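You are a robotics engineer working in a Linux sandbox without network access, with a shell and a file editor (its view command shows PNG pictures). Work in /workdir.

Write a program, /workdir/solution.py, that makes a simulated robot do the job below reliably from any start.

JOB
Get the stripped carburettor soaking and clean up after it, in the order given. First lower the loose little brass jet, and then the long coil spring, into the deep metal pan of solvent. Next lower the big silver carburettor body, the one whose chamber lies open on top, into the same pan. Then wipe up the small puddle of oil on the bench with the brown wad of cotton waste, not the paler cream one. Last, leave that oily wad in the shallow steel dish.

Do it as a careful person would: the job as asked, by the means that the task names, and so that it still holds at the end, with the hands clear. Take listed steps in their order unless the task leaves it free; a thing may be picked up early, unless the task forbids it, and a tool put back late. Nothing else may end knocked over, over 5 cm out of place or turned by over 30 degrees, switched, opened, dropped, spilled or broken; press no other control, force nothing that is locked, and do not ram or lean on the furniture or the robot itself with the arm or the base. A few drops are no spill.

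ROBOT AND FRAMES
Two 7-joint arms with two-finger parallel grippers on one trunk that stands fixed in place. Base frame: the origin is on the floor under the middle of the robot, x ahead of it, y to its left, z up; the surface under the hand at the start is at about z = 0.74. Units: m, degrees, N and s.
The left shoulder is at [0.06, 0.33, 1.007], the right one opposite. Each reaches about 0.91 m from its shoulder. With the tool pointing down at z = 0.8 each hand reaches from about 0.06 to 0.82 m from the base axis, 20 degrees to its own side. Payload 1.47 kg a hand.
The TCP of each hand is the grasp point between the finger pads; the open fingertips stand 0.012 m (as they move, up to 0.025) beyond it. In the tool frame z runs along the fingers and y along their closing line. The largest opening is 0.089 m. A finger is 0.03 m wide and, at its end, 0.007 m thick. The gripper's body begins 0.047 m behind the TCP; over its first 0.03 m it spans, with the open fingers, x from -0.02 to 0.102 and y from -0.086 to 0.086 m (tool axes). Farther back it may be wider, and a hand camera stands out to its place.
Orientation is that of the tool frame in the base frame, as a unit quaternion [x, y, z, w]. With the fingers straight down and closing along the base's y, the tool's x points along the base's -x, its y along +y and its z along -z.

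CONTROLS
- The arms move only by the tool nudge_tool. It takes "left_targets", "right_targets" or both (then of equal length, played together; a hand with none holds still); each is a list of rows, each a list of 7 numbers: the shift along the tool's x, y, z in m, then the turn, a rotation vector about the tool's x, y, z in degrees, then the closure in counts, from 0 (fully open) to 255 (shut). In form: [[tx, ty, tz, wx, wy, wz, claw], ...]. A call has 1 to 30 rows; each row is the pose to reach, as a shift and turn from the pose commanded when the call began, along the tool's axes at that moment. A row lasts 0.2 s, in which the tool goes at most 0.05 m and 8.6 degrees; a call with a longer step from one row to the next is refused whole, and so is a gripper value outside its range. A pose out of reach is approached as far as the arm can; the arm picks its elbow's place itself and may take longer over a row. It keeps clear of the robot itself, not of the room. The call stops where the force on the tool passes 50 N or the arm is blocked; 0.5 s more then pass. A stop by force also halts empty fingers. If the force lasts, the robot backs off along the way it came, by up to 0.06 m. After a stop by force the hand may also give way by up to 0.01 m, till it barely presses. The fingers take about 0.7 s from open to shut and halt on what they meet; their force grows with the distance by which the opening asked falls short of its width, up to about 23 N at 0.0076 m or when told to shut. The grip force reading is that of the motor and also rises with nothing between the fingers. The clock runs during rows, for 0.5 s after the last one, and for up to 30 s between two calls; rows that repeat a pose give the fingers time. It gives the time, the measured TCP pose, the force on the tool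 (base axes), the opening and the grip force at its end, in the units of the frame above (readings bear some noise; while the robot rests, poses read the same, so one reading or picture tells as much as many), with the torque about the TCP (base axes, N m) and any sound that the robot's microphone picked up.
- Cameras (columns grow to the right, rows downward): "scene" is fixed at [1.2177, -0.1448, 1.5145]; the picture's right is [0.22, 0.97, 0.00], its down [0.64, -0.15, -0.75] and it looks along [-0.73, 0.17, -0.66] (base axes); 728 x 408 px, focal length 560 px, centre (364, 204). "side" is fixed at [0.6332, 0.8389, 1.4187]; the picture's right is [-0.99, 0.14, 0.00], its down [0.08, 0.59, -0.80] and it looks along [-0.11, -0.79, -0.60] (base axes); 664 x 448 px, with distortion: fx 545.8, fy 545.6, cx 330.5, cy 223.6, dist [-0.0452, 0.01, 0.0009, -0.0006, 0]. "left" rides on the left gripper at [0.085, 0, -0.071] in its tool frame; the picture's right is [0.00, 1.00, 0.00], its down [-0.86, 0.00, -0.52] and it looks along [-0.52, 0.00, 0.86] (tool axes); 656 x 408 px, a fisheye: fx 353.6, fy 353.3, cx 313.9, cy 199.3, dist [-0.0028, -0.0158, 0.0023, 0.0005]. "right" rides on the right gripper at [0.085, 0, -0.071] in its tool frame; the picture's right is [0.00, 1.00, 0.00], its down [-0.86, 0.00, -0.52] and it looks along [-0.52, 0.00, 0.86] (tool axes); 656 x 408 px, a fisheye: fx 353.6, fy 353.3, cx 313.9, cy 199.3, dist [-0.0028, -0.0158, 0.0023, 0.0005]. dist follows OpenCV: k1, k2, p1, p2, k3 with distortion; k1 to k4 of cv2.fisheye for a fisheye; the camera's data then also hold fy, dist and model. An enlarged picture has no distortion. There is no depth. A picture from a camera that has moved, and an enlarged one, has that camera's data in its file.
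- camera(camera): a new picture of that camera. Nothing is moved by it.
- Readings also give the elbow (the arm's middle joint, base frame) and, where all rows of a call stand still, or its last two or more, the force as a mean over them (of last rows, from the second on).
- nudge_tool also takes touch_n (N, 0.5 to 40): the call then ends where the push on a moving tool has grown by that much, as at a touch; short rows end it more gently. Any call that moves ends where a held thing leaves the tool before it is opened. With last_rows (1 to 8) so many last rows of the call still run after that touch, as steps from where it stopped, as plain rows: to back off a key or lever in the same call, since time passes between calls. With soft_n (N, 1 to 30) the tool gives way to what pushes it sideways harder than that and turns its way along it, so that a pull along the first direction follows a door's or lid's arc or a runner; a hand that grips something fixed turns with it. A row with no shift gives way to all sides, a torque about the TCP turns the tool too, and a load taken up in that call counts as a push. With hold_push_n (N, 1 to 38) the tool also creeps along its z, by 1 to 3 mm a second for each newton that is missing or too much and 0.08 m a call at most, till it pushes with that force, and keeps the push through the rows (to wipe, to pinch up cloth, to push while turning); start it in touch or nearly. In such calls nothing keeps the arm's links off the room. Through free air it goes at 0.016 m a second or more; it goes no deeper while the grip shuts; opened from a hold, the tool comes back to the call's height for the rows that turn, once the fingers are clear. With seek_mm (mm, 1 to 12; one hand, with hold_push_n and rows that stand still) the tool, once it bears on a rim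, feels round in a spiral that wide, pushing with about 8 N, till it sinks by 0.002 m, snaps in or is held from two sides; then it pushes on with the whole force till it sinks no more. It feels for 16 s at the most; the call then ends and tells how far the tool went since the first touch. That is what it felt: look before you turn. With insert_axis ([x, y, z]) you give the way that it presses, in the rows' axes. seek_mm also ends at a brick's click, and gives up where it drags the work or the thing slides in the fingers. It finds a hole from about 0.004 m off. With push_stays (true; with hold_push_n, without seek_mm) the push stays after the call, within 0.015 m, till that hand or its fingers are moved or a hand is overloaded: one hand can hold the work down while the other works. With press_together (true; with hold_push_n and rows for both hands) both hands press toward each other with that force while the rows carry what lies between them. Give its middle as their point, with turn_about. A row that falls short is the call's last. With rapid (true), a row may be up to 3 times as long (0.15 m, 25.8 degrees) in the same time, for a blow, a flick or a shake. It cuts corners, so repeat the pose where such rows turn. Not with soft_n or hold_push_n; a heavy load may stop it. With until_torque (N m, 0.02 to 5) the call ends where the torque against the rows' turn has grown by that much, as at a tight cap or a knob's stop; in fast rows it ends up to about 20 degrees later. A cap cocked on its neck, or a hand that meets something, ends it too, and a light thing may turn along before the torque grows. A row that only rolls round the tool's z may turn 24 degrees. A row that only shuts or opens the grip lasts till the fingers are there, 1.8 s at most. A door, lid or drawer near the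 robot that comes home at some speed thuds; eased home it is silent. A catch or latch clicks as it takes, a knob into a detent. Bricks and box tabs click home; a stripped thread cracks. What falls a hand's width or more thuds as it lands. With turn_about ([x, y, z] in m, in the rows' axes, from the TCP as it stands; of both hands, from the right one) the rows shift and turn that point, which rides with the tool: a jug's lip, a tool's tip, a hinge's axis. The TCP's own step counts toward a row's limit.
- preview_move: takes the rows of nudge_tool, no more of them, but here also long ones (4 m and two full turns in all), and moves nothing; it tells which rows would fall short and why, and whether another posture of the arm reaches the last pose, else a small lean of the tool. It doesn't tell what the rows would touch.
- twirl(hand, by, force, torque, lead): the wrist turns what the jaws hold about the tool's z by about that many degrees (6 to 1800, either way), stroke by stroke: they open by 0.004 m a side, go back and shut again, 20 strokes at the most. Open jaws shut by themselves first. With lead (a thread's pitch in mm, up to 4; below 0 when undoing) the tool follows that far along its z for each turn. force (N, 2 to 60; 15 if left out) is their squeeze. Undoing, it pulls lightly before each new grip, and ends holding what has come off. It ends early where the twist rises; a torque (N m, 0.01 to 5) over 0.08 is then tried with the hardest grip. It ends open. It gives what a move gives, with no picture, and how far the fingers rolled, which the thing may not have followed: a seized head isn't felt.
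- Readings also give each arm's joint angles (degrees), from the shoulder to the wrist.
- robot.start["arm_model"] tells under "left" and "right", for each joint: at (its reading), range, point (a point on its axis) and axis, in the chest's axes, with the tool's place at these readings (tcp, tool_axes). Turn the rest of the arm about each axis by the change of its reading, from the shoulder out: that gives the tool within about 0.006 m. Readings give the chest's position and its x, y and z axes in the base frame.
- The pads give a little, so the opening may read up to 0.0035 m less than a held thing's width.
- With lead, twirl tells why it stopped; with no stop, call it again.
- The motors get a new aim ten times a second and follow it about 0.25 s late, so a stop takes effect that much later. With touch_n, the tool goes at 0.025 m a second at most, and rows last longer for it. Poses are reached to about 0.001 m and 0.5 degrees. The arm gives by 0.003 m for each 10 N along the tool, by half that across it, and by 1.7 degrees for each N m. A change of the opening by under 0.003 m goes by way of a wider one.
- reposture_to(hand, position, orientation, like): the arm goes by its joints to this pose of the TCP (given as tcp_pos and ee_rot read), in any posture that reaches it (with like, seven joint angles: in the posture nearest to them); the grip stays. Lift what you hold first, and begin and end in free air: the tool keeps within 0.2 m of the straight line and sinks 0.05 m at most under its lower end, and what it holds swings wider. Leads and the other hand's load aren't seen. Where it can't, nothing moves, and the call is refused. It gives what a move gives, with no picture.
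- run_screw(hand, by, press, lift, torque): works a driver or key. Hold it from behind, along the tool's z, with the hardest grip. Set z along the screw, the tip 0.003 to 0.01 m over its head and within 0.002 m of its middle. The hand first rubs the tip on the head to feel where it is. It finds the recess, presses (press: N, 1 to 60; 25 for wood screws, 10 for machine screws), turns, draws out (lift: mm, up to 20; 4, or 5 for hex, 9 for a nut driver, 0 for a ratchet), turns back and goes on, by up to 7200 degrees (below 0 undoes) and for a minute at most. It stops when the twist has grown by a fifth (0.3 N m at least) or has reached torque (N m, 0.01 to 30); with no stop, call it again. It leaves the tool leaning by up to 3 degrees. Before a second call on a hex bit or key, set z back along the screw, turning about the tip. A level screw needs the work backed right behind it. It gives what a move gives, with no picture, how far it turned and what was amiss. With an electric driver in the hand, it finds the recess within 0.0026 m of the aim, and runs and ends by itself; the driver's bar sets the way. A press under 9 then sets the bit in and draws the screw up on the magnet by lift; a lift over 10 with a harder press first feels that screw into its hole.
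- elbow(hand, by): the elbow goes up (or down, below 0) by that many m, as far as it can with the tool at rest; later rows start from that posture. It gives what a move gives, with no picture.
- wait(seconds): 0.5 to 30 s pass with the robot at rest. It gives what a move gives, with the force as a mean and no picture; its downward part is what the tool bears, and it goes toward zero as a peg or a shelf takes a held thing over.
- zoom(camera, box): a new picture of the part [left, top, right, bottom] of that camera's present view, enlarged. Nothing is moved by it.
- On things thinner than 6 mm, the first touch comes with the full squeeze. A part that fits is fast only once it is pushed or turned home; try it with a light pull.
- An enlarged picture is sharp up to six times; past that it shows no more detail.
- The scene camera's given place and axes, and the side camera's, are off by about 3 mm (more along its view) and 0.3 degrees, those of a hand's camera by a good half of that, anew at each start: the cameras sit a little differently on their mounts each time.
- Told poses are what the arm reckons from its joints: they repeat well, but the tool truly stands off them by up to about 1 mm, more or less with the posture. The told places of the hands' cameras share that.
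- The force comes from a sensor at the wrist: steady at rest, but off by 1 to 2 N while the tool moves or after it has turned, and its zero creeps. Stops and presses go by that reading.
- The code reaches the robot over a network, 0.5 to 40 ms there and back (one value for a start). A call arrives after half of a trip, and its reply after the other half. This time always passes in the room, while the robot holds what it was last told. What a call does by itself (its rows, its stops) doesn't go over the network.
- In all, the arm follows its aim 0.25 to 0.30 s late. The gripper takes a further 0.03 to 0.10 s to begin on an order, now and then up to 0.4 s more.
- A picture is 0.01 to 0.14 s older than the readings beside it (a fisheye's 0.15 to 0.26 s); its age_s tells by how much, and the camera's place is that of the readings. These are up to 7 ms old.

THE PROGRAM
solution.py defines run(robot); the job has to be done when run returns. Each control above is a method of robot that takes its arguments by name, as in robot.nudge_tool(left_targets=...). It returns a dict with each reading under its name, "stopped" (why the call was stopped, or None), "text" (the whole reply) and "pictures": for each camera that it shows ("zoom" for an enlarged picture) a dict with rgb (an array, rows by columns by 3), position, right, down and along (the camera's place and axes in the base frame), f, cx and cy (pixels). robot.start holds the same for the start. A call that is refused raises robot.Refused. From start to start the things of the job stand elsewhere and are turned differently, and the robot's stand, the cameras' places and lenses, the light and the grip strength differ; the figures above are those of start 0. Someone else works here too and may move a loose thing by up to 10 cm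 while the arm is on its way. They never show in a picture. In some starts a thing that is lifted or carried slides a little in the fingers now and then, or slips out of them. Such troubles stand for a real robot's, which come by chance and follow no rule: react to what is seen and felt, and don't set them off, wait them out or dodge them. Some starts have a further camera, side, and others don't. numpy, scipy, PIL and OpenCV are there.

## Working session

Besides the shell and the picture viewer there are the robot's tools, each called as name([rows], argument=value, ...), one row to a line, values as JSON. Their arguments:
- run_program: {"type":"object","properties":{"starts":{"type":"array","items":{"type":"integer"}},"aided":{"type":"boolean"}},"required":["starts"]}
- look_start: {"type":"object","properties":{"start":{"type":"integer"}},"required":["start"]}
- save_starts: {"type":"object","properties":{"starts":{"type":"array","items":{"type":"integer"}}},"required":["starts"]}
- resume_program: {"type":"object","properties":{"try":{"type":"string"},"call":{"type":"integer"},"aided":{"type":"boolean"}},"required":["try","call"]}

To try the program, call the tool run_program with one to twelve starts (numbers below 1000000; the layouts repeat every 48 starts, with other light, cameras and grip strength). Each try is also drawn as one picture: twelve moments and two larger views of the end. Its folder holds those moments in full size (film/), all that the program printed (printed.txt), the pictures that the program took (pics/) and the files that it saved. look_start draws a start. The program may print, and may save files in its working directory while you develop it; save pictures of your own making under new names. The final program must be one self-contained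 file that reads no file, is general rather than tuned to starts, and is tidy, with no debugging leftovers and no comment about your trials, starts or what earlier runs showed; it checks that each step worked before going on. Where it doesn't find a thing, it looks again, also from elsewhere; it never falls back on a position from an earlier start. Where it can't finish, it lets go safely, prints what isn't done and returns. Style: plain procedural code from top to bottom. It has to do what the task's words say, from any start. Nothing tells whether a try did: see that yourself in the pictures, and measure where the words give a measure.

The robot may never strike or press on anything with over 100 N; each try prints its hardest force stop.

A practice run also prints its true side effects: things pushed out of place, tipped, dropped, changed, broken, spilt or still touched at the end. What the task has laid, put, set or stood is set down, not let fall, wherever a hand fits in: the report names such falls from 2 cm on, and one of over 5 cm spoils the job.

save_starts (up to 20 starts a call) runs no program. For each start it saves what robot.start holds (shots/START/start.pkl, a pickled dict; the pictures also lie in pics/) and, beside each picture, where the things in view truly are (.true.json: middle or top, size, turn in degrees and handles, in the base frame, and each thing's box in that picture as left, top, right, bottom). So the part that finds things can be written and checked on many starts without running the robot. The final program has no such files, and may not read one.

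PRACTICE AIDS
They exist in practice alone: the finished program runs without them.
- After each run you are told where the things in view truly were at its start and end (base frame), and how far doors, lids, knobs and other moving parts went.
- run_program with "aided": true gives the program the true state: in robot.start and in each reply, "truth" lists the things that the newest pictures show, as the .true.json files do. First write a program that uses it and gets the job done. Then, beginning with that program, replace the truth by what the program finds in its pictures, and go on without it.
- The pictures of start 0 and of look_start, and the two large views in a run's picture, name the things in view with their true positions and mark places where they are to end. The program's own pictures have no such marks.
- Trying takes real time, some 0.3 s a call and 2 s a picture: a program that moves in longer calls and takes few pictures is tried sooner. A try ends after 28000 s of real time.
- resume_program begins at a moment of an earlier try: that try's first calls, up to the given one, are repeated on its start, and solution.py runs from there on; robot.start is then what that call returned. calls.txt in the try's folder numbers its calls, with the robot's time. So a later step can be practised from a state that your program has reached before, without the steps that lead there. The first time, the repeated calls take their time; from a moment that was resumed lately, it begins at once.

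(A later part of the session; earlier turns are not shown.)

run_program(starts=[0,4,5,14], aided=true)

```text
start 0: the program ran to its end; ended at 199 s after 91 calls; force stops 0; side effects: none; picture: runs/024_start0/film.png
truly, at the start (base frame, m): main jet middle [0.396, -0.06, 0.743], turned -90.0 degrees; wash pan middle [0.545, 0.303, 0.791], turned -48.0 degrees; slide spring middle [0.303, 0.259, 0.748], turned -94.0 degrees; stripped carburettor middle [0.77, 0.259, 0.785], turned -62.0 degrees; oily cotton waste middle [0.717, -0.134, 0.756]; steel parts dish middle [0.331, -0.306, 0.761], turned 141.0 degrees; choke knob middle [0.727, 0.243, 0.793], slid to 0.0 (shut 0.0, open 0.013)
truly, at the end (base frame, m): main jet middle [0.598, 0.3, 0.747], turned -93.0 degrees; wash pan middle [0.545, 0.303, 0.791], turned -48.0 degrees; slide spring middle [0.303, 0.259, 0.748], turned -94.0 degrees; stripped carburettor middle [0.77, 0.259, 0.785], turned -62.0 degrees; oily cotton waste middle [0.717, -0.134, 0.756]; steel parts dish middle [0.331, -0.306, 0.761], turned 141.0 degrees; fallen leaf middle [0.305, 0.642, 0.742], turned -125.0 degrees; fallen leaf middle [0.37, 0.73, 0.742], turned 153.0 degrees; sweet wrapper middle [0.583, 0.559, 0.74], its own corners [[0.561, 0.556, 0.74], [0.599, 0.545, 0.74], [0.605, 0.562, 0.74], [0.567, 0.574, 0.74]], 100% lying open; big screwdriver middle [0.656, -0.361, 0.753], turned 33.0 degrees
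truly, parts that move: choke knob slides from 0 (shut) to 13 (open) mm: 0 at the start, 0 to 0 on the way, 0 at the end; idle screw turns from 0 (shut) to 540 (open) degrees: 180 at the start, 180 to 180 on the way, 180 at the end; throttle lever turns from 0 (shut) to 75 (open) degrees: -0 at the start, -0 to -0 on the way, -0 at the end
Not done: soaking the spring; soaking the carburettor; wiping up the oil; leaving the wad in the dish

start 4: the program ran to its end; ended at 178 s after 87 calls; force stops 0; side effects: none; picture: runs/024_start4/film.png
truly, at the start (base frame, m): main jet middle [0.346, -0.06, 0.743], turned -90.0 degrees; wash pan middle [0.536, 0.296, 0.791], turned 45.0 degrees; slide spring middle [0.256, 0.015, 0.748], turned 43.0 degrees; stripped carburettor middle [0.551, 0.065, 0.785], turned 131.0 degrees; oily cotton waste middle [0.667, -0.134, 0.756]; steel parts dish middle [0.298, -0.199, 0.761], turned 149.0 degrees; idle screw middle [0.545, 0.109, 0.819], turned to 180.0 degrees (shut 0.0, open 540.0); throttle lever middle [0.56, 0.106, 0.787], turned to -0.0 degrees (shut 0.0, open 75.0); choke knob middle [0.59, 0.09, 0.793], slid to 0.0 (shut 0.0, open 0.013); big screwdriver middle [0.606, -0.361, 0.753], turned 33.0 degrees
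truly, at the end (base frame, m): main jet middle [0.489, 0.037, 0.743], turned -124.0 degrees; wash pan middle [0.536, 0.296, 0.791], turned 45.0 degrees; slide spring middle [0.256, 0.015, 0.748], turned 43.0 degrees; stripped carburettor middle [0.551, 0.065, 0.785], turned 131.0 degrees; oily cotton waste middle [0.667, -0.134, 0.756]; steel parts dish middle [0.298, -0.199, 0.761], turned 149.0 degrees; pebble middle [0.512, 0.547, 0.742], turned -40.0 degrees; sweet wrapper middle [0.533, 0.559, 0.74], its own corners [[0.511, 0.556, 0.74], [0.549, 0.545, 0.74], [0.555, 0.562, 0.74], [0.517, 0.574, 0.74]], 100% lying open; fallen leaf middle [0.255, 0.642, 0.742], turned -125.0 degrees; big screwdriver middle [0.606, -0.361, 0.753], turned 33.0 degrees; fallen leaf middle [0.32, 0.73, 0.742], turned 153.0 degrees
truly, parts that move: idle screw turns from 0 (shut) to 540 (open) degrees: 180 at the start, 180 to 180 on the way, 180 at the end; throttle lever turns from 0 (shut) to 75 (open) degrees: -0 at the start, -0 to -0 on the way, -0 at the end; choke knob slides from 0 (shut) to 13 (open) mm: 0 at the start, 0 to 0 on the way, 0 at the end
Not done: soaking the jet; soaking the spring; soaking the carburettor; wiping up the oil; leaving the wad in the dish

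start 5: the program ran to its end; ended at 334 s after 166 calls; force stops 0; side effects: none; picture: runs/024_start5/film.png
truly, at the start (base frame, m): main jet middle [0.446, -0.06, 0.743], turned -90.0 degrees; wash pan middle [0.575, 0.2, 0.791], turned -145.0 degrees; slide spring middle [0.38, 0.239, 0.748], turned 76.0 degrees; stripped carburettor middle [0.849, 0.247, 0.785], turned 70.0 degrees; oily cotton waste middle [0.767, -0.134, 0.756]; steel parts dish middle [0.482, -0.398, 0.761], turned 152.0 degrees; big screwdriver middle [0.706, -0.361, 0.753], turned 33.0 degrees
truly, at the end (base frame, m): main jet middle [0.625, 0.19, 0.747], turned -106.0 degrees; wash pan middle [0.575, 0.2, 0.791], turned -145.0 degrees; slide spring middle [0.584, 0.253, 0.772], turned 170.0 degrees; stripped carburettor middle [0.564, 0.201, 0.789], turned 38.0 degrees; oily cotton waste middle [0.476, -0.398, 0.77]; steel parts dish middle [0.482, -0.398, 0.761], turned 152.0 degrees; fallen leaf middle [0.355, 0.642, 0.742], turned -125.0 degrees; fallen leaf middle [0.42, 0.73, 0.742], turned 153.0 degrees; pebble middle [0.612, 0.547, 0.742], turned -40.0 degrees; sweet wrapper middle [0.633, 0.559, 0.74], its own corners [[0.611, 0.556, 0.74], [0.649, 0.545, 0.74], [0.655, 0.562, 0.74], [0.617, 0.574, 0.74]], 100% lying open; big screwdriver middle [0.706, -0.361, 0.753], turned 33.0 degrees; pilot jet middle [0.569, 0.206, 0.827], turned 38.0 degrees; idle screw middle [0.608, 0.206, 0.823], turned to 180.0 degrees (shut 0.0, open 540.0)
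truly, parts that move: idle screw turns from 0 (shut) to 540 (open) degrees: 180 at the start, 180 to 180 on the way, 180 at the end; choke knob slides from 0 (shut) to 13 (open) mm: 0 at the start, 0 to 0 on the way, 0 at the end; throttle lever turns from 0 (shut) to 75 (open) degrees: -0 at the start, -0 to -0 on the way, -0 at the end
All done.

start 14: the program ran to its end; ended at 316 s after 156 calls; force stops 0; side effects: none; picture: runs/024_start14/film.png
truly, at the start (base frame, m): main jet middle [0.346, 0.04, 0.743], turned -90.0 degrees; wash pan middle [0.516, 0.463, 0.791], turned -25.0 degrees; slide spring middle [0.235, -0.007, 0.748], turned 159.0 degrees; stripped carburettor middle [0.726, 0.293, 0.785], turned -120.0 degrees; oily cotton waste middle [0.667, -0.034, 0.756]; steel parts dish middle [0.324, -0.211, 0.761], turned -79.0 degrees
truly, at the end (base frame, m): main jet middle [0.566, 0.48, 0.747], turned -83.0 degrees; wash pan middle [0.516, 0.463, 0.791], turned -25.0 degrees; slide spring middle [0.504, 0.518, 0.809], turned -155.0 degrees; stripped carburettor middle [0.514, 0.458, 0.789], turned -120.0 degrees; oily cotton waste middle [0.326, -0.212, 0.77]; steel parts dish middle [0.324, -0.211, 0.761], turned -79.0 degrees; idle screw middle [0.474, 0.437, 0.823], turned to 180.0 degrees (shut 0.0, open 540.0); choke knob middle [0.477, 0.485, 0.797], slid to 0.0 (shut 0.0, open 0.013); pilot jet middle [0.51, 0.451, 0.827], turned -120.0 degrees; throttle lever middle [0.472, 0.452, 0.791], turned to -0.0 degrees (shut 0.0, open 75.0); sweet wrapper middle [0.533, 0.659, 0.74], its own corners [[0.511, 0.656, 0.74], [0.549, 0.645, 0.74], [0.555, 0.662, 0.74], [0.516, 0.674, 0.74]], 100% lying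 open; fallen leaf middle [0.255, 0.742, 0.742], turned -125.0 degrees; big screwdriver middle [0.607, -0.261, 0.753], turned 33.0 degrees; fallen leaf middle [0.32, 0.83, 0.742], turned 153.0 degrees
truly, parts that move: choke knob slides from 0 (shut) to 13 (open) mm: 0 at the start, 0 to 0 on the way, 0 at the end; idle screw turns from 0 (shut) to 540 (open) degrees: 180 at the start, 180 to 180 on the way, 180 at the end; throttle lever turns from 0 (shut) to 75 (open) degrees: -0 at the start, -0 to -0 on the way, -0 at the end
All done.
```

```bash
cd /workdir; sed -i 's/soak_part>//; s/locate>confirm>look>/L>/; s/pick_part>hover>/ph>/' runs/024_*/trace.txt; grep -n "spot spring" runs/024_start0/trace.txt | cut -c1-90 | head -24; echo; grep -A60 -m1 "set_grip l.*w 0.00" runs/024_start4/trace.txt | cut -c1-190 | grep -v "park\|travel>move" | head -40
```

```text
139: 176.9   spot spring 0.3 0.46 [0.301, 0.237] 86
140: 176.9   spot spring 0.3 0.59 [0.597, -0.389] 126
141: 176.9   spot spring 0.3 1.13 [0.979, 0.011] 126
142: 176.9   spot spring 0.3 0.48 [0.757, 0.313] 131
143: 176.9   spot spring 0.3 0.6 [0.794, 0.278] 0
144: 176.9   spot spring 0.3 0.47 [0.795, 0.286] 19
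145: 176.9   spot spring 0.3 0.58 [0.302, 0.259] 84
149: 194.9   spot spring 0.12 1.23 [0.979, 0.011] 124

  67.1 33 pick_part>set_grip l [0.347, -0.062, 0.766] w 0.0071 g 25.1 F [0.1, 0.2, 0.1] 
  68.4 34 pick_part>rise>move l [0.348, -0.062, 0.825] w 0.0071 g 24.8 F [-0.1, 0.2, 0.0] 
  70.1 35 pick_part>rise>move l [0.347, -0.062, 0.9] w 0.0071 g 25.1 F [-0.2, 0.3, 0.2] 
  73.7 37 camera left hover>locate>confirm>look
  73.7   spot pan 0.12 1.81 [0.532, 0.302] 0
  75.5 39 camera left hover
  75.5   spot pan 0.03 1.75 [0.536, 0.298] 0
  77.0 41 camera left in_pan>locate>confirm>look
  77.0   spot pan 0.12 1.87 [0.536, 0.296] 0
  77.0 42 camera left in_pan
  79.9 44 camera left ph>locate>confirm>look
  79.9   spot jet 0.12 0.13 [0.287, -0.021] 130
  79.9   spot jet 0.3 1.54 [0.345, -0.065] 0
  79.9   spot jet 0.3 0.48 [0.501, 0.077] 42
  79.9   spot jet 0.3 0.43 [0.83, 0.325] 140
  79.9   spot jet 0.3 0.22 [0.347, 0.352] 0
  79.9   spot jet 0.3 1.51 [0.347, -0.063] 0
  87.6 46 camera left ph>locate>confirm>look
  87.6   spot jet 0.12 0.1 [0.237, 0.048] 102
  95.1 49 camera right ph>locate>survey>look
  97.6 51 camera right ph>locate>survey>look
 103.8 54 camera left ph>locate>survey>look
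 106.0 56 camera left ph>locate>survey>look
 108.1 58 camera left ph>locate>survey>look
 108.1   spot jet 0.3 1.35 [0.489, 0.032] 58
 108.1   spot jet 0.3 0.54 [0.5, 0.039] 132
 108.1   spot jet 0.3 0.65 [0.54, -0.009] 40
 108.1   spot jet 0.3 0.35 [0.451, 0.457] 112
 108.1   spot jet 0.3 1.53 [0.49, 0.036] 58
 114.8 60 camera left ph>locate>confirm>look
 114.8   spot jet 0.12 1.55 [0.49, 0.037] 55
 124.0 63 camera left pick_part>hover
 124.0   spot jet 0.03 0.15 [0.52, 0.007] 115
 124.0 64 ph>L>travel>rise>move l [0.49, 0.038, 0.87] w 0.032 g 0.0 F [0.1, -0.2, 0.4] 
 125.9 65 ph>L>travel>rise>move l [0.49, 0.037, 0.899] w 0.032 g 0.0 F [0.3, 0.2, 0.0] 
 130.5 67 camera left ph>locate>confirm>look
 130.5   spot jet 0.12 1.7 [0.49, 0.037] 55
 139.8 70 camera left pick_part>hover
 139.8   spot jet 0.03 0.15 [0.52, 0.007] 122
 139.8 71 ph>L>travel>rise>move l [0.49, 0.037, 0.87] w 0.032 g 0.0 F [0.0, -0.1, 0.2] 
```

```bash
cd /workdir; ls; ls dev dev/src; cat dev/build.sh; cat dev/src/a_motion.py dev/src/b_vision.py
```

```text
dev
pics
runs
shots
solution.py
start0
dev:
aided1.py
build.sh
cam.py
carb.py
data.py
data1.py
data2.py
dbg.py
env.py
ev1.py
ev2.py
exp2.py
exp3.py
exp4.py
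exp5.py
exp6.py
exp7.py
exp8.py
hooks.py
kin.py
lib0.py
m.png
m1.png
m_scene_0.png
m_scene_12.png
m_scene_18.png
m_scene_6.png
model.py
model_views.py
mont.py
motion.py
pics.py
reach.py
src
st1.py
t.py
truth.py
vis0.py

dev/src:
a_motion.py
b_vision.py
c_find.py
d_carb.py
e_steps.py
#!/bin/bash
# usage: build.sh [final | extra files]
cd /workdir
if [ "$1" = final ]; then cat dev/src/*.py > solution.py; else cat dev/src/*.py dev/hooks.py "$@" > solution.py; fi
python3 -c "import solution" && wc -l solution.py
"""Soaks the jet, the spring and the carburettor in the pan, wipes up the oil and leaves the wad in the dish.

Lengths are in metres and angles in degrees, in the base frame. A pose is a pair (position, rotation).
"""
import itertools

import cv2
import numpy as np
from scipy.spatial.transform import Rotation as Rot

BENCH = 0.74
PAN_FLOOR, PAN_RIM, PAN_RADIUS = 0.744, 0.842, 0.096
DISH_RIM, DISH_RADIUS = 0.782, 0.073
FLANGE_TOP = 0.817

SAFE_HEIGHT = 0.90
REACH = 0.64
PARKING = {"left": np.array([0.40, 0.55, 0.98]), "right": np.array([0.40, -0.52, 0.98])}
OTHER_HAND = {"left": "right", "right": "left"}
CAMERA_ON_TOOL = np.array([0.085, 0.0, -0.071])
CAMERA_TILT = 31
UP = np.array([0.0, 0.0, 1.0])
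FLIP = Rot.from_quat([0, 1, 0, 0])

OPENINGS = [0.0, 0.0056, 0.0157, 0.0269, 0.0368, 0.0536, 0.072, 0.0888]
COUNTS = [255, 235, 210, 180, 150, 100, 50, 0]
TIP_LENGTHS = [0.0246, 0.0251, 0.0255, 0.0253, 0.0246, 0.0224, 0.0185, 0.013]
WIDE = OPENINGS[-1]

state = {}          # the newest readings
claw = {}           # the opening last asked of each hand
mount_error = {}    # how far each hand's camera sits from its told place
places = {}         # name -> (xy, yaw) where a thing was last seen
overview = []       # the pictures of the newest survey of the bench


# ---------------------------------------------------------------- geometry

def unit(angle):
    return np.array([np.cos(np.radians(angle)), np.sin(np.radians(angle))])


def heading(v):
    return np.degrees(np.arctan2(v[1], v[0]))


def wrap(angle, period=360.0):
    return (angle + period / 2) % period - period / 2


def at(xy, z):
    return np.array([xy[0], xy[1], z])


def apart(a, b):
    return np.hypot(a[0] - b[0], a[1] - b[1])


def about_z(angle):
    return Rot.from_euler("z", angle, degrees=True)


def tool_rot(yaw, lean=(0.0, 0.0)):
    """Fingers down, the camera toward the heading yaw, then the fingertips swung along the level vector lean."""
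    return Rot.from_rotvec([lean[1], -lean[0], 0.0], degrees=True) * about_z(yaw + 180) * FLIP


def yaw_and_lean(hand, pos, rot):
    z = rot.apply(UP)
    lean = unit(heading(z)) * np.degrees(np.arccos(np.clip(-z[2], -1, 1)))
    yaw = heading((rot.inv() * tool_rot(0, lean)).apply([1, 0, 0]))
    return outward(hand, pos) + wrap(yaw - outward(hand, pos)), lean


# ---------------------------------------------------------------- the arms

def note(reply):
    state.update({key: value for key, value in reply.items() if key != "pictures"})


def tcp(hand):
    return np.array(state[hand + "_tcp_pos"])


def tool(hand):
    return Rot.from_quat(state[hand + "_ee_rot"])


def width(hand):
    return state[hand + "_grip_width"]


def holding(hand, least):
    """Whether the fingers squeeze something thicker than that."""
    return width(hand) > max(least, claw[hand]) and state[hand + "_grasp_force"] > 3


def shoulder(hand):
    return np.array(state["chest position"]) + state["arm_model"][hand]["point"][0]


def outward(hand, xy):
    return heading(np.asarray(xy)[:2] - shoulder(hand)[:2])


def tip_length(opening):
    return np.interp(opening, OPENINGS, TIP_LENGTHS)


def stretch(hand, pos, rot):
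    """Distance from the shoulder to the wrist that this pose needs."""
    z = rot.apply(UP)
    d = pos - 0.247 * z - shoulder(hand)
    return np.hypot(d @ z, np.linalg.norm(np.cross(d, z)) - 0.076)


def drawn_in(hand, pos, rot):
    """The position, drawn toward the shoulder as far as is needed to reach it."""
    while stretch(hand, pos, rot) > REACH and apart(pos, shoulder(hand)) > 0.3:
        pos = pos - at(unit(outward(hand, pos)) * 0.003, 0)
    return pos


def hand_outline(pos, rot, opening):
    """Points along the edges of the gripper and its camera."""
    half, tip = opening / 2, tip_length(opening)
    link = [np.interp(opening, [0, 0.054, WIDE], values) for values in ([0.05, 0.073, 0.086], [-0.035, -0.053, -0.071])]
    side = np.array([(0.015, half + 0.008, tip), (0.015, half + 0.015, tip - 0.042), (0.008, *link),
                     (0.025, 0.05, -0.047), (0.04, 0.052, -0.165), (0.05, 0.05, -0.25)])
    camera = np.array([(0.04, 0.015, -0.135), (0.075, 0.015, -0.08), (0.093, 0.015, -0.066), (0.112, 0.015, -0.09)])
    plug = np.array([(-0.03, 0.018, -0.084), (-0.058, 0.018, -0.084), (-0.058, 0.018, -0.13)])
    edges = [edge * [1, y, 1] for edge in (side, side * [-1, 1, 1], camera, plug) for y in (1, -1)]
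    return pos + rot.apply(np.vstack([np.linspace(edge[:-1], edge[1:], 8).reshape(-1, 3) for edge in edges]))


def wall_gap(points, name, radius, rim):
    """Least distance of the points from the wall of a round vessel."""
    if name not in places:
        return np.inf
    beside = abs(apart(points.T, places[name][0]) - radius) - 0.003
    return np.hypot(np.maximum(beside, 0), np.maximum(points[:, 2] - rim, 0)).min()


def usable(hand, pos, rot, opening):
    """Whether the arm reaches the pose with the hand clear of the bench, the pan and the dish."""
    if stretch(hand, pos + 0.02 * UP, rot) > REACH or abs(yaw_and_lean(hand, pos, rot)[0] - outward(hand, pos)) > 125:
        return False
    points = hand_outline(pos, rot, opening)
    return (points[:, 2].min() > BENCH - 0.001 and wall_gap(points, "pan", PAN_RADIUS, PAN_RIM) > 0.008
            and wall_gap(points, "dish", DISH_RADIUS, DISH_RIM) > 0.005)


def play(robot, hand, poses, **options):
    """Takes the hand through the poses; False if something stopped it."""
    grip = int(np.interp(claw[hand], OPENINGS, COUNTS))
    for first in range(0, len(poses), 30):
        start, back = tcp(hand), tool(hand).inv()
        rows = [[*back.apply(pos - start).tolist(), *(back * rot).as_rotvec(degrees=True).tolist(), grip]
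                for pos, rot in poses[first:first + 30]]
        note(robot.nudge_tool(**{hand + "_targets": rows}, **options))
        if state["stopped"]:
            return False
    return True


def move(robot, hand, pos, rot=None, step=0.04, **options):
    """Moves in a straight line, turning the way round that suits the wrist, and comes to rest."""
    start = tcp(hand)
    yaw0, lean0 = yaw_and_lean(hand, start, tool(hand))
    yaw1, lean1 = (yaw0, lean0) if rot is None else yaw_and_lean(hand, pos, rot)
    swing = np.hypot(yaw1 - yaw0, apart(lean0, lean1))
    count = int(np.ceil(max(1, np.linalg.norm(pos - start) / step, swing / min(7.0, 350 * step))))
    shares = [*np.arange(1, count + 1) / count, 1.0]
    poses = [(start + (pos - start) * s, tool_rot(yaw0 + (yaw1 - yaw0) * s, lean0 + (lean1 - lean0) * s)) for s in shares]
    return play(robot, hand, poses, **options)


def set_grip(robot, hand, opening):
    claw[hand] = opening
    play(robot, hand, [(tcp(hand), tool(hand))] * 2)


def rise(robot, hand):
    """Lifts the hand straight up to where it passes over everything."""
    if tcp(hand)[2] > SAFE_HEIGHT - 0.01:
        return True
    return (move(robot, hand, at(tcp(hand), min(tcp(hand)[2] + 0.06, SAFE_HEIGHT)), step=0.015)
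            and move(robot, hand, drawn_in(hand, at(tcp(hand), SAFE_HEIGHT), tool(hand)), step=0.02))


def park(robot, hand):
    if np.linalg.norm(tcp(hand) - PARKING[hand]) > 0.02:
        rise(robot, hand)
        move(robot, hand, PARKING[hand], tool_rot(outward(hand, PARKING[hand])))


def travel(robot, hand, pos, rot):
    """Goes up, across and, feeling its way, down to the pose, once the other hand has made room."""
    park(robot, OTHER_HAND[hand])
    high = drawn_in(hand, at(pos, max(pos[2], SAFE_HEIGHT)), rot)
    return (rise(robot, hand) and move(robot, hand, high, rot)
            and (pos[2] >= SAFE_HEIGHT or move(robot, hand, pos, rot, step=0.005, touch_n=5)))


def square_up(robot, hand):
    """Parks the hand with the elbow up and the wrist in the middle of its range."""
    pos = PARKING[hand] + 0.07 * UP
    swivel = np.sign(state["arm_model"][hand]["axis"][0][2]) * outward(hand, pos)
    note(robot.reposture_to(hand=hand, position=pos.tolist(), orientation=tool_rot(outward(hand, pos)).as_quat().tolist(),
                            like=[float(swivel), -10.0, 0.0, 120.0, 0.0, 70.0, 0.0]))
    set_grip(robot, hand, WIDE)
    park(robot, hand)


# ---------------------------------------------------------------- pictures

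def project(pic, points):
    """Pixel columns and rows of points; far outside the picture for points that are not in front."""
    d = np.asarray(points, "f4") - np.float32(pic["position"])
    x, y, z = (d @ np.float32(pic[axis]) for axis in ("right", "down", "along"))
    if pic.get("model") == "fisheye":
        r = np.maximum(np.hypot(x, y), 1e-9)
        t = np.arctan2(r, z)
        scale = t * np.polyval(np.float32([*pic["dist"][::-1], 1]), t * t) / r
    else:
        scale = 1 / np.maximum(z, 1e-6)
    scale = np.where(z > 0.01, scale, 1e3)
    return pic["cx"] - 0.5 + pic["f"] * x * scale, pic["cy"] - 0.5 + pic.get("fy", pic["f"]) * y * scale


def hide(pic, points):
    """The picture with the convex body that these points span marked as not in view."""
    free = pic["rgba"][..., 3].copy()
    pixels = np.clip(np.stack(project(pic, points), -1), -5000, 5000)
    cv2.fillConvexPoly(free, cv2.convexHull(pixels.astype(np.int32)), 0)
    return dict(pic, rgba=np.dstack([pic["rgb"], free]))


def hide_pan(pic):
    return hide(pic, [at(places["pan"][0] + unit(angle) * (PAN_RADIUS + 0.005), z)
                      for angle in range(0, 360, 15) for z in (BENCH, PAN_RIM)])


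def hide_fingers(pic, opening):
    half, tip, (pos, rot) = opening / 2, tip_length(opening), pic["tool"]
    finger = [(y, z) for y in (half - 0.002, half + 0.015) for z in (tip + 0.002, tip - 0.045)]
    link = [(half - 0.002, tip - 0.04), (half + 0.018, tip - 0.04), (0.0, -0.047), (0.053 + 0.4 * opening, -0.035 - 0.35 * opening)]
    for side, part in itertools.product((1, -1), (finger, link)):
        pic = hide(pic, pos + rot.apply([(x, side * y, z) for y, z in part for x in (-0.016, 0.016)]))
    return pic


def prepared(pic, hand):
    """The picture with its camera where it truly sits on the hand, and a fourth channel for what is in view."""
    position = np.array(pic["position"]) + tool(hand).apply(mount_error.get(hand, np.zeros(3)))
    rgba = np.dstack([pic["rgb"], np.full(pic["rgb"].shape[:2], 255, np.uint8)])
    return dict(pic, position=position, rgba=rgba, hand=hand, tool=(tcp(hand), tool(hand)))


def snap(robot, hand):
    pic = hide_fingers(prepared(robot.camera(camera=hand)["pictures"][hand], hand), width(hand))
    if holding(hand, 0.02):
        pic = hide(pic, tcp(hand) + tool(hand).apply(list(itertools.product((-0.07, 0.07), (-0.035, 0.035), (0, 0.03)))))
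    return pic


def look(robot, hand, xy, height):
    """A picture of the place from a camera at that height, as nearly over it as the arm allows."""
    way, distance = outward(hand, xy), apart(xy, shoulder(hand))
    beyond = np.clip(distance - np.clip(distance, 0.36, 0.8), -0.12, 0.15)
    rot = tool_rot(way, unit(way) * (CAMERA_TILT + heading([height - BENCH, beyond])))
    over = shoulder(hand)[:2] + unit(way) * np.clip(distance - beyond, 0.36, 0.9)
    travel(robot, hand, at(over, height) - rot.apply(CAMERA_ON_TOOL), rot)
    return snap(robot, hand)


def grid(half, res):
    steps = np.arange(-round(half / res), round(half / res) + 1, dtype="f4") * res
    return np.meshgrid(steps, steps, indexing="ij")


def turned_grid(half, res, yaw):
    x, y = grid(half, res)
    c, s = np.float32(unit(yaw))
    return x * c + y * s, y * c - x * s


def disc(radius, res):
    return np.uint8(np.hypot(*grid(radius, res)) <= radius)


def sample(pic, points):
    """Log brightness, redness and olive tint at the points, and which of them are in view."""
    u, v = project(pic, points)
    rgba = cv2.remap(pic["rgba"], u.astype("f4"), v.astype("f4"), cv2.INTER_LINEAR)
    r, g, b = np.moveaxis(np.log(rgba[..., :3].astype("f4") + 8), -1, 0)
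    return (r + g + b) / 3, r - g, (r + g) / 2 - b - 1.6 * (r - g), rgba[..., 3] == 255


def camera_offset(pics):
    """How far a hand's camera sits from its told place, in the tool frame, going by the wide open fingertips."""
    right, down = (axis.reshape(-1, 1, 1) for axis in grid(0.008, 0.00025))
    shifts = right * [0, 1, 0] + down * [-0.857, 0, -0.515]
    found = []
    for side in (1, -1):
        edge = np.vstack([np.linspace([0.0135, 0.047, 0.012], [0.0135, 0.051, 0.012], 8),
                          np.linspace([-0.01, WIDE / 2, 0.011], [0.01, WIDE / 2, 0.011], 8)]) * [1, side, 1] - shifts
        across = np.repeat([[0.0005, 0, 0.0003], [0, -0.0005 * side, 0]], 8, axis=0)
        score = 0
        for pic in pics:
            pos, rot = pic["tool"]
            outside, inside = (sample(pic, pos + (edge + step) @ rot.as_matrix().T)[0] for step in (across, -across))
            score += np.clip(outside - inside, -0.5, 0.5).mean(1)
        found.append(shifts[np.argmax(score), 0])
    return np.mean(found, 0)


def level_points(centre, half, z, res):
    x, y = grid(half, res)
    return np.stack([x + np.float32(centre[0]), y + np.float32(centre[1]), np.full_like(x, z)], -1)


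def top_view(pic, centre, half, z, res):
    """The picture laid onto the level plane z, rows along x; its colours are relative to the bench's."""
    points = level_points(centre, half, z, res)
    *layers, seen = sample(pic, points)
    seen &= apart(points.T, pic["position"]).T < 1.6 * (pic["position"][2] - z)
    *wide, known = sample(pic, level_points(centre, 0.25, BENCH, 0.005))
    usual = [np.median(layer[known]) if known.any() else 0 for layer in wide]
    return *((layer - level) * seen for layer, level in zip(layers, usual)), seen


def blur(image, sigma):
    return cv2.GaussianBlur(np.float32(image), (0, 0), sigma)


def mean_over(image, shape):
    shape = np.float32(shape)
    return cv2.filter2D(np.float32(image), -1, shape / abs(shape).sum(), borderType=cv2.BORDER_CONSTANT)


def detail(light, seen, sigma):
    return (light - blur(light, sigma) / (blur(seen, sigma) + 1e-6)) * seen


def peak(score, centre, half, res):
    """The highest score within the square of that half width, and its place."""
    cells, middle = round(half / res), len(score) // 2
    score = score[middle - cells:middle + cells + 1, middle - cells:middle + cells + 1]
    index = np.unravel_index(np.argmax(score), score.shape)
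    return float(score[index]), np.asarray(centre)[:2] + (np.array(index) - cells) * res


def best_turn(score_at, centre, half, res, period, step):
    """Best (score, xy, yaw) over all turns, first in coarse steps and then in finer ones."""
    hits = [(*peak(score_at(yaw), centre, half, res), yaw) for yaw in np.arange(0, period, step)]
    for finer in (step / 2, step / 4, step / 8):
        best = max(hits, key=lambda hit: hit[0])[2]
        hits += [(*peak(score_at(yaw), centre, half, res), yaw) for yaw in (best - finer, best + finer)]
    return max(hits, key=lambda hit: hit[0])


def patch_at(mask, centre, res, xy):
    """Places of the cells in the connected patch of a top view that lies nearest to xy."""
    labels = cv2.connectedComponents(np.uint8(mask))[1][mask > 0]
    cells = np.asarray(centre)[:2] + (np.argwhere(mask) - len(mask) // 2) * res
    return cells[labels == labels[np.argmin(apart(cells.T, xy))]] if len(cells) else cells


# ---------------------------------------------------------------- recognising things
# Each spot function searches a square of a picture and gives (score, xy, yaw); a score of 1 or more is convincing.

def ring_score(light, seen, radius, res):
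    """How much of the visible part of a circle of that radius follows an edge."""
    dx, dy = np.gradient(blur(light, 0.8))
    inside = cv2.erode(np.uint8(seen), np.ones((7, 7)))
    weight = inside / (dx * dx + dy * dy + 0.03 ** 2)
    x, y = grid(radius + 0.008, res)
    ring, angle = np.exp(-((np.hypot(x, y) - radius) / 0.003) ** 2), 2 * np.arctan2(y, x)
    fit = mean_over(weight * (dx * dx - dy * dy), ring * np.cos(angle)) + mean_over(weight * 2 * dx * dy, ring * np.sin(angle))
    return fit * 2 / np.pi / np.maximum(mean_over(inside, ring), 0.4)


def spot_pan(pic, centre, half):
    res = 0.0015
    light, _, olive, seen = top_view(pic, centre, half + 0.105, PAN_RIM, res)
    solvent = mean_over(olive > 0.12, disc(0.09, res))
    score = ring_score(light, seen, PAN_RADIUS, res) * np.clip(solvent / 0.05, 0.3, 1)
    return *peak(score / 0.45, centre, half, res), 0.0


def spot_dish(pic, centre, half):
    res = 0.0015
    light, _, _, seen = top_view(hide_pan(pic), centre, half + 0.085, DISH_RIM, res)
    return *peak(ring_score(light, seen, DISH_RADIUS, res) / 0.48, centre, half, res), 0.0


def bar_and_margin(yaw, length, breadth, gap, res):
    along, across = map(abs, turned_grid(length / 2 + 4 * gap, res, yaw))
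    beyond = np.maximum(along - length / 2, across - breadth / 2)
    return beyond < 0, (beyond > gap) & (beyond < 4 * gap)


def spot_jet(pic, centre, half):
    """A short brass bar with nothing much round it."""
    res = 0.001 if half < 0.15 else 0.002
    light, red, olive, seen = top_view(pic, centre, half + 0.035, BENCH + 0.0035, res)
    around = abs(np.hypot(*grid(0.03, res)) - 0.024) < 0.006
    busy = mean_over(np.maximum(abs(detail(light, seen, 0.003 / res)) - 0.06, 0), around)
    plain = np.exp(-busy / 0.04 - np.maximum(mean_over(light, around) - 0.4, 0) / 0.2)
    tint = np.clip(olive, 0, 0.4)
    brass = tint * np.exp(-((red - 0.08) / 0.13) ** 4 - (np.maximum(olive - 0.45, 0) / 0.1) ** 2)

    def score_at(yaw):
        body, margin = bar_and_margin(yaw, 0.028, 0.006, 0.002, res)
        return (mean_over(brass, body) - mean_over(tint, margin)) * plain / 0.15
    return best_turn(score_at, centre, half, res, 180, 20)


def spot_spring(pic, centre, half):
    """A long, glittering bar with stripes across it on the plain bench."""
    res = 0.002
    light, _, _, seen = top_view(pic, centre, round(half + 0.05, 2), BENCH + 0.008, res / 2)
    fine = detail(light, seen, 2)
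    dx, dy = np.gradient(fine)
    weight = cv2.erode(np.uint8(seen), np.ones((3, 3))) / (dx * dx + dy * dy + 0.04 ** 2)
    even, odd, rough = (blur(layer, 1)[::2, ::2] for layer in ((dx * dx - dy * dy) * weight, 2 * dx * dy * weight, np.minimum(abs(fine), 0.2)))

    def score_at(yaw):
        c, s = np.float32(unit(2 * yaw))
        body, margin = bar_and_margin(yaw, 0.072, 0.014, 0.004, res)
        coils = rough + 0.15 * (even * c + odd * s)
        clutter = mean_over(rough, margin)
        return (mean_over(coils, body) - clutter - 3 * np.maximum(clutter - 0.035, 0)) / 0.1
    return best_turn(score_at, centre, half, res, 180, 15)


def flange_pattern(yaw, res):
    """Expected brightness and redness of the open chamber's flange with its shreds of gasket, and the band they cover."""
    x, y = (1000 * axis for axis in turned_grid(0.036, res, yaw))
    opening = np.hypot(np.maximum(abs(x) - 15.7, 0), np.maximum(abs(y) - 14.7, 0)) - 8
    outline = np.minimum(np.maximum(abs(x) - 28.6, abs(y) - 27.5), np.hypot(abs(x) - 26.2, abs(y) - 24.9) - 4.8)
    shreds = [(-26.2, 9, 2.3, 8.7), (26.2, -6, 2.3, 8.7), (4, 25.1, 8.7, 2.3), (-8, -25.1, 8.7, 2.3), (10, -25.1, 8.7, 2.3)]
    gasket = np.min([np.hypot((x - a) / c, (y - b) / d) for a, b, c, d in shreds], 0) < 1
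    face = (opening > 0) & (outline < 0)
    band = (opening > -4) & (outline < 3)
    light, red = np.float32(face & ~gasket), np.float32(gasket)
    return (light - light[band].mean()) * band, (red - red[face].mean()) * face, band


def spot_flange(pic, centre, half):
    res = 0.0007
    light, red, _, _ = top_view(pic, centre, half + 0.037, FLANGE_TOP, res)

    def score_at(yaw):
        bright, gasket, band = flange_pattern(yaw, res)
        spread = np.sqrt(np.maximum(mean_over(light ** 2, band) - mean_over(light, band) ** 2, 0))
        return (mean_over(light, bright) / (spread + 0.1) + mean_over(np.clip(red, -0.2, 0.2), gasket) / 0.25) / 0.7
    return best_turn(score_at, centre, half, res, 360, 10)


def spot_carburettor(pic, centre, half):
    """A compact jumble of bright and dark grey, however the body lies."""
    res = 0.002
    light, red, _, seen = top_view(pic, centre, half + 0.09, BENCH + 0.05, res)
    contrast = np.sqrt(blur(detail(light, seen, 3) ** 2, 1.5))
    jumble = np.clip(contrast / 0.2 - 0.5, 0, 1) * (blur(red, 1.5) < -0.02) * (blur(light, 4) < 0.8)
    around = np.hypot(*grid(0.09, res))
    score = mean_over(jumble, around < 0.045) - 0.7 * mean_over(jumble, (around > 0.07) & (around < 0.09))
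    return *peak(score / 0.4, centre, half, res), 0.0


def spot_wad(pic, centre, half):
    res = 0.001
    light, red, olive, seen = top_view(pic, centre, half + 0.08, BENCH + 0.022, res)
    threads = blur(np.minimum(abs(detail(light, seen, 2)), 0.2), 3) > 0.04
    brown = (blur(red, 4) > -0.06) & (blur(olive, 4) > 0.02) & (blur(light, 6) < 0.7)
    tangle = cv2.morphologyEx(np.uint8(threads & brown), cv2.MORPH_CLOSE, disc(0.004, res))
    tangle = cv2.morphologyEx(tangle, cv2.MORPH_OPEN, disc(0.01, res))
    cells = patch_at(tangle, centre, res, peak(blur(tangle, 20), centre, half, res)[1])
    if len(cells) < 3:
        return 0.0, np.asarray(centre)[:2], 0.0
    return len(cells) * res ** 2 / 0.003, cells.mean(0), heading(np.linalg.eigh(np.cov(cells.T))[1][:, 1])


def oil_mask(pic, centre, half, res):
    """Smooth cells with the olive tint of oil on the bench."""
    light, red, olive, seen = top_view(hide_pan(pic), centre, half, BENCH, res)
    olive = blur(olive, 0.002 / res)
    smooth = blur(abs(detail(light, seen, 0.002 / res)), 0.002 / res) < 0.04
    return np.uint8((olive > 0.075) & (olive < 0.28) & (red < 0) & (light < 0.4) & smooth & seen)


def spot_puddle(pic, centre, half):
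    res = 0.002
    oil = oil_mask(pic, centre, half + 0.09, res)
    around = np.hypot(*grid(0.09, res))
    score = mean_over(oil, around < 0.04) - 2 * mean_over(oil, (around > 0.07) & (around < 0.09))
    return *peak(score / 0.35, centre, half, res), 0.0


def shows_in_pan(pic, name):
    """Whether a picture from over the pan shows the jet, the spring or the carburettor in the solvent."""
    pan, res = places["pan"][0], 0.001
    if name == "spring":
        return spot_spring(pic, pan, 0.09)[0] > 0.8
    if name == "jet":
        _, red, olive, seen = top_view(pic, pan, 0.08, PAN_FLOOR, res)
        return np.sum((blur(detail(red, seen, 8), 1) > 0.06) & (olive > 0.1) & (disc(0.08, res) > 0)) > 35
    light, _, olive, _ = top_view(pic, pan, 0.05, 0.8, res)
    return np.mean(((olive < 0.15) & (light < 0.6))[disc(0.05, res) > 0]) > 0.35


SPOT = {"pan": spot_pan, "dish": spot_dish, "jet": spot_jet, "spring": spot_spring,
        "carburettor": spot_carburettor, "wad": spot_wad, "puddle": spot_puddle}
```

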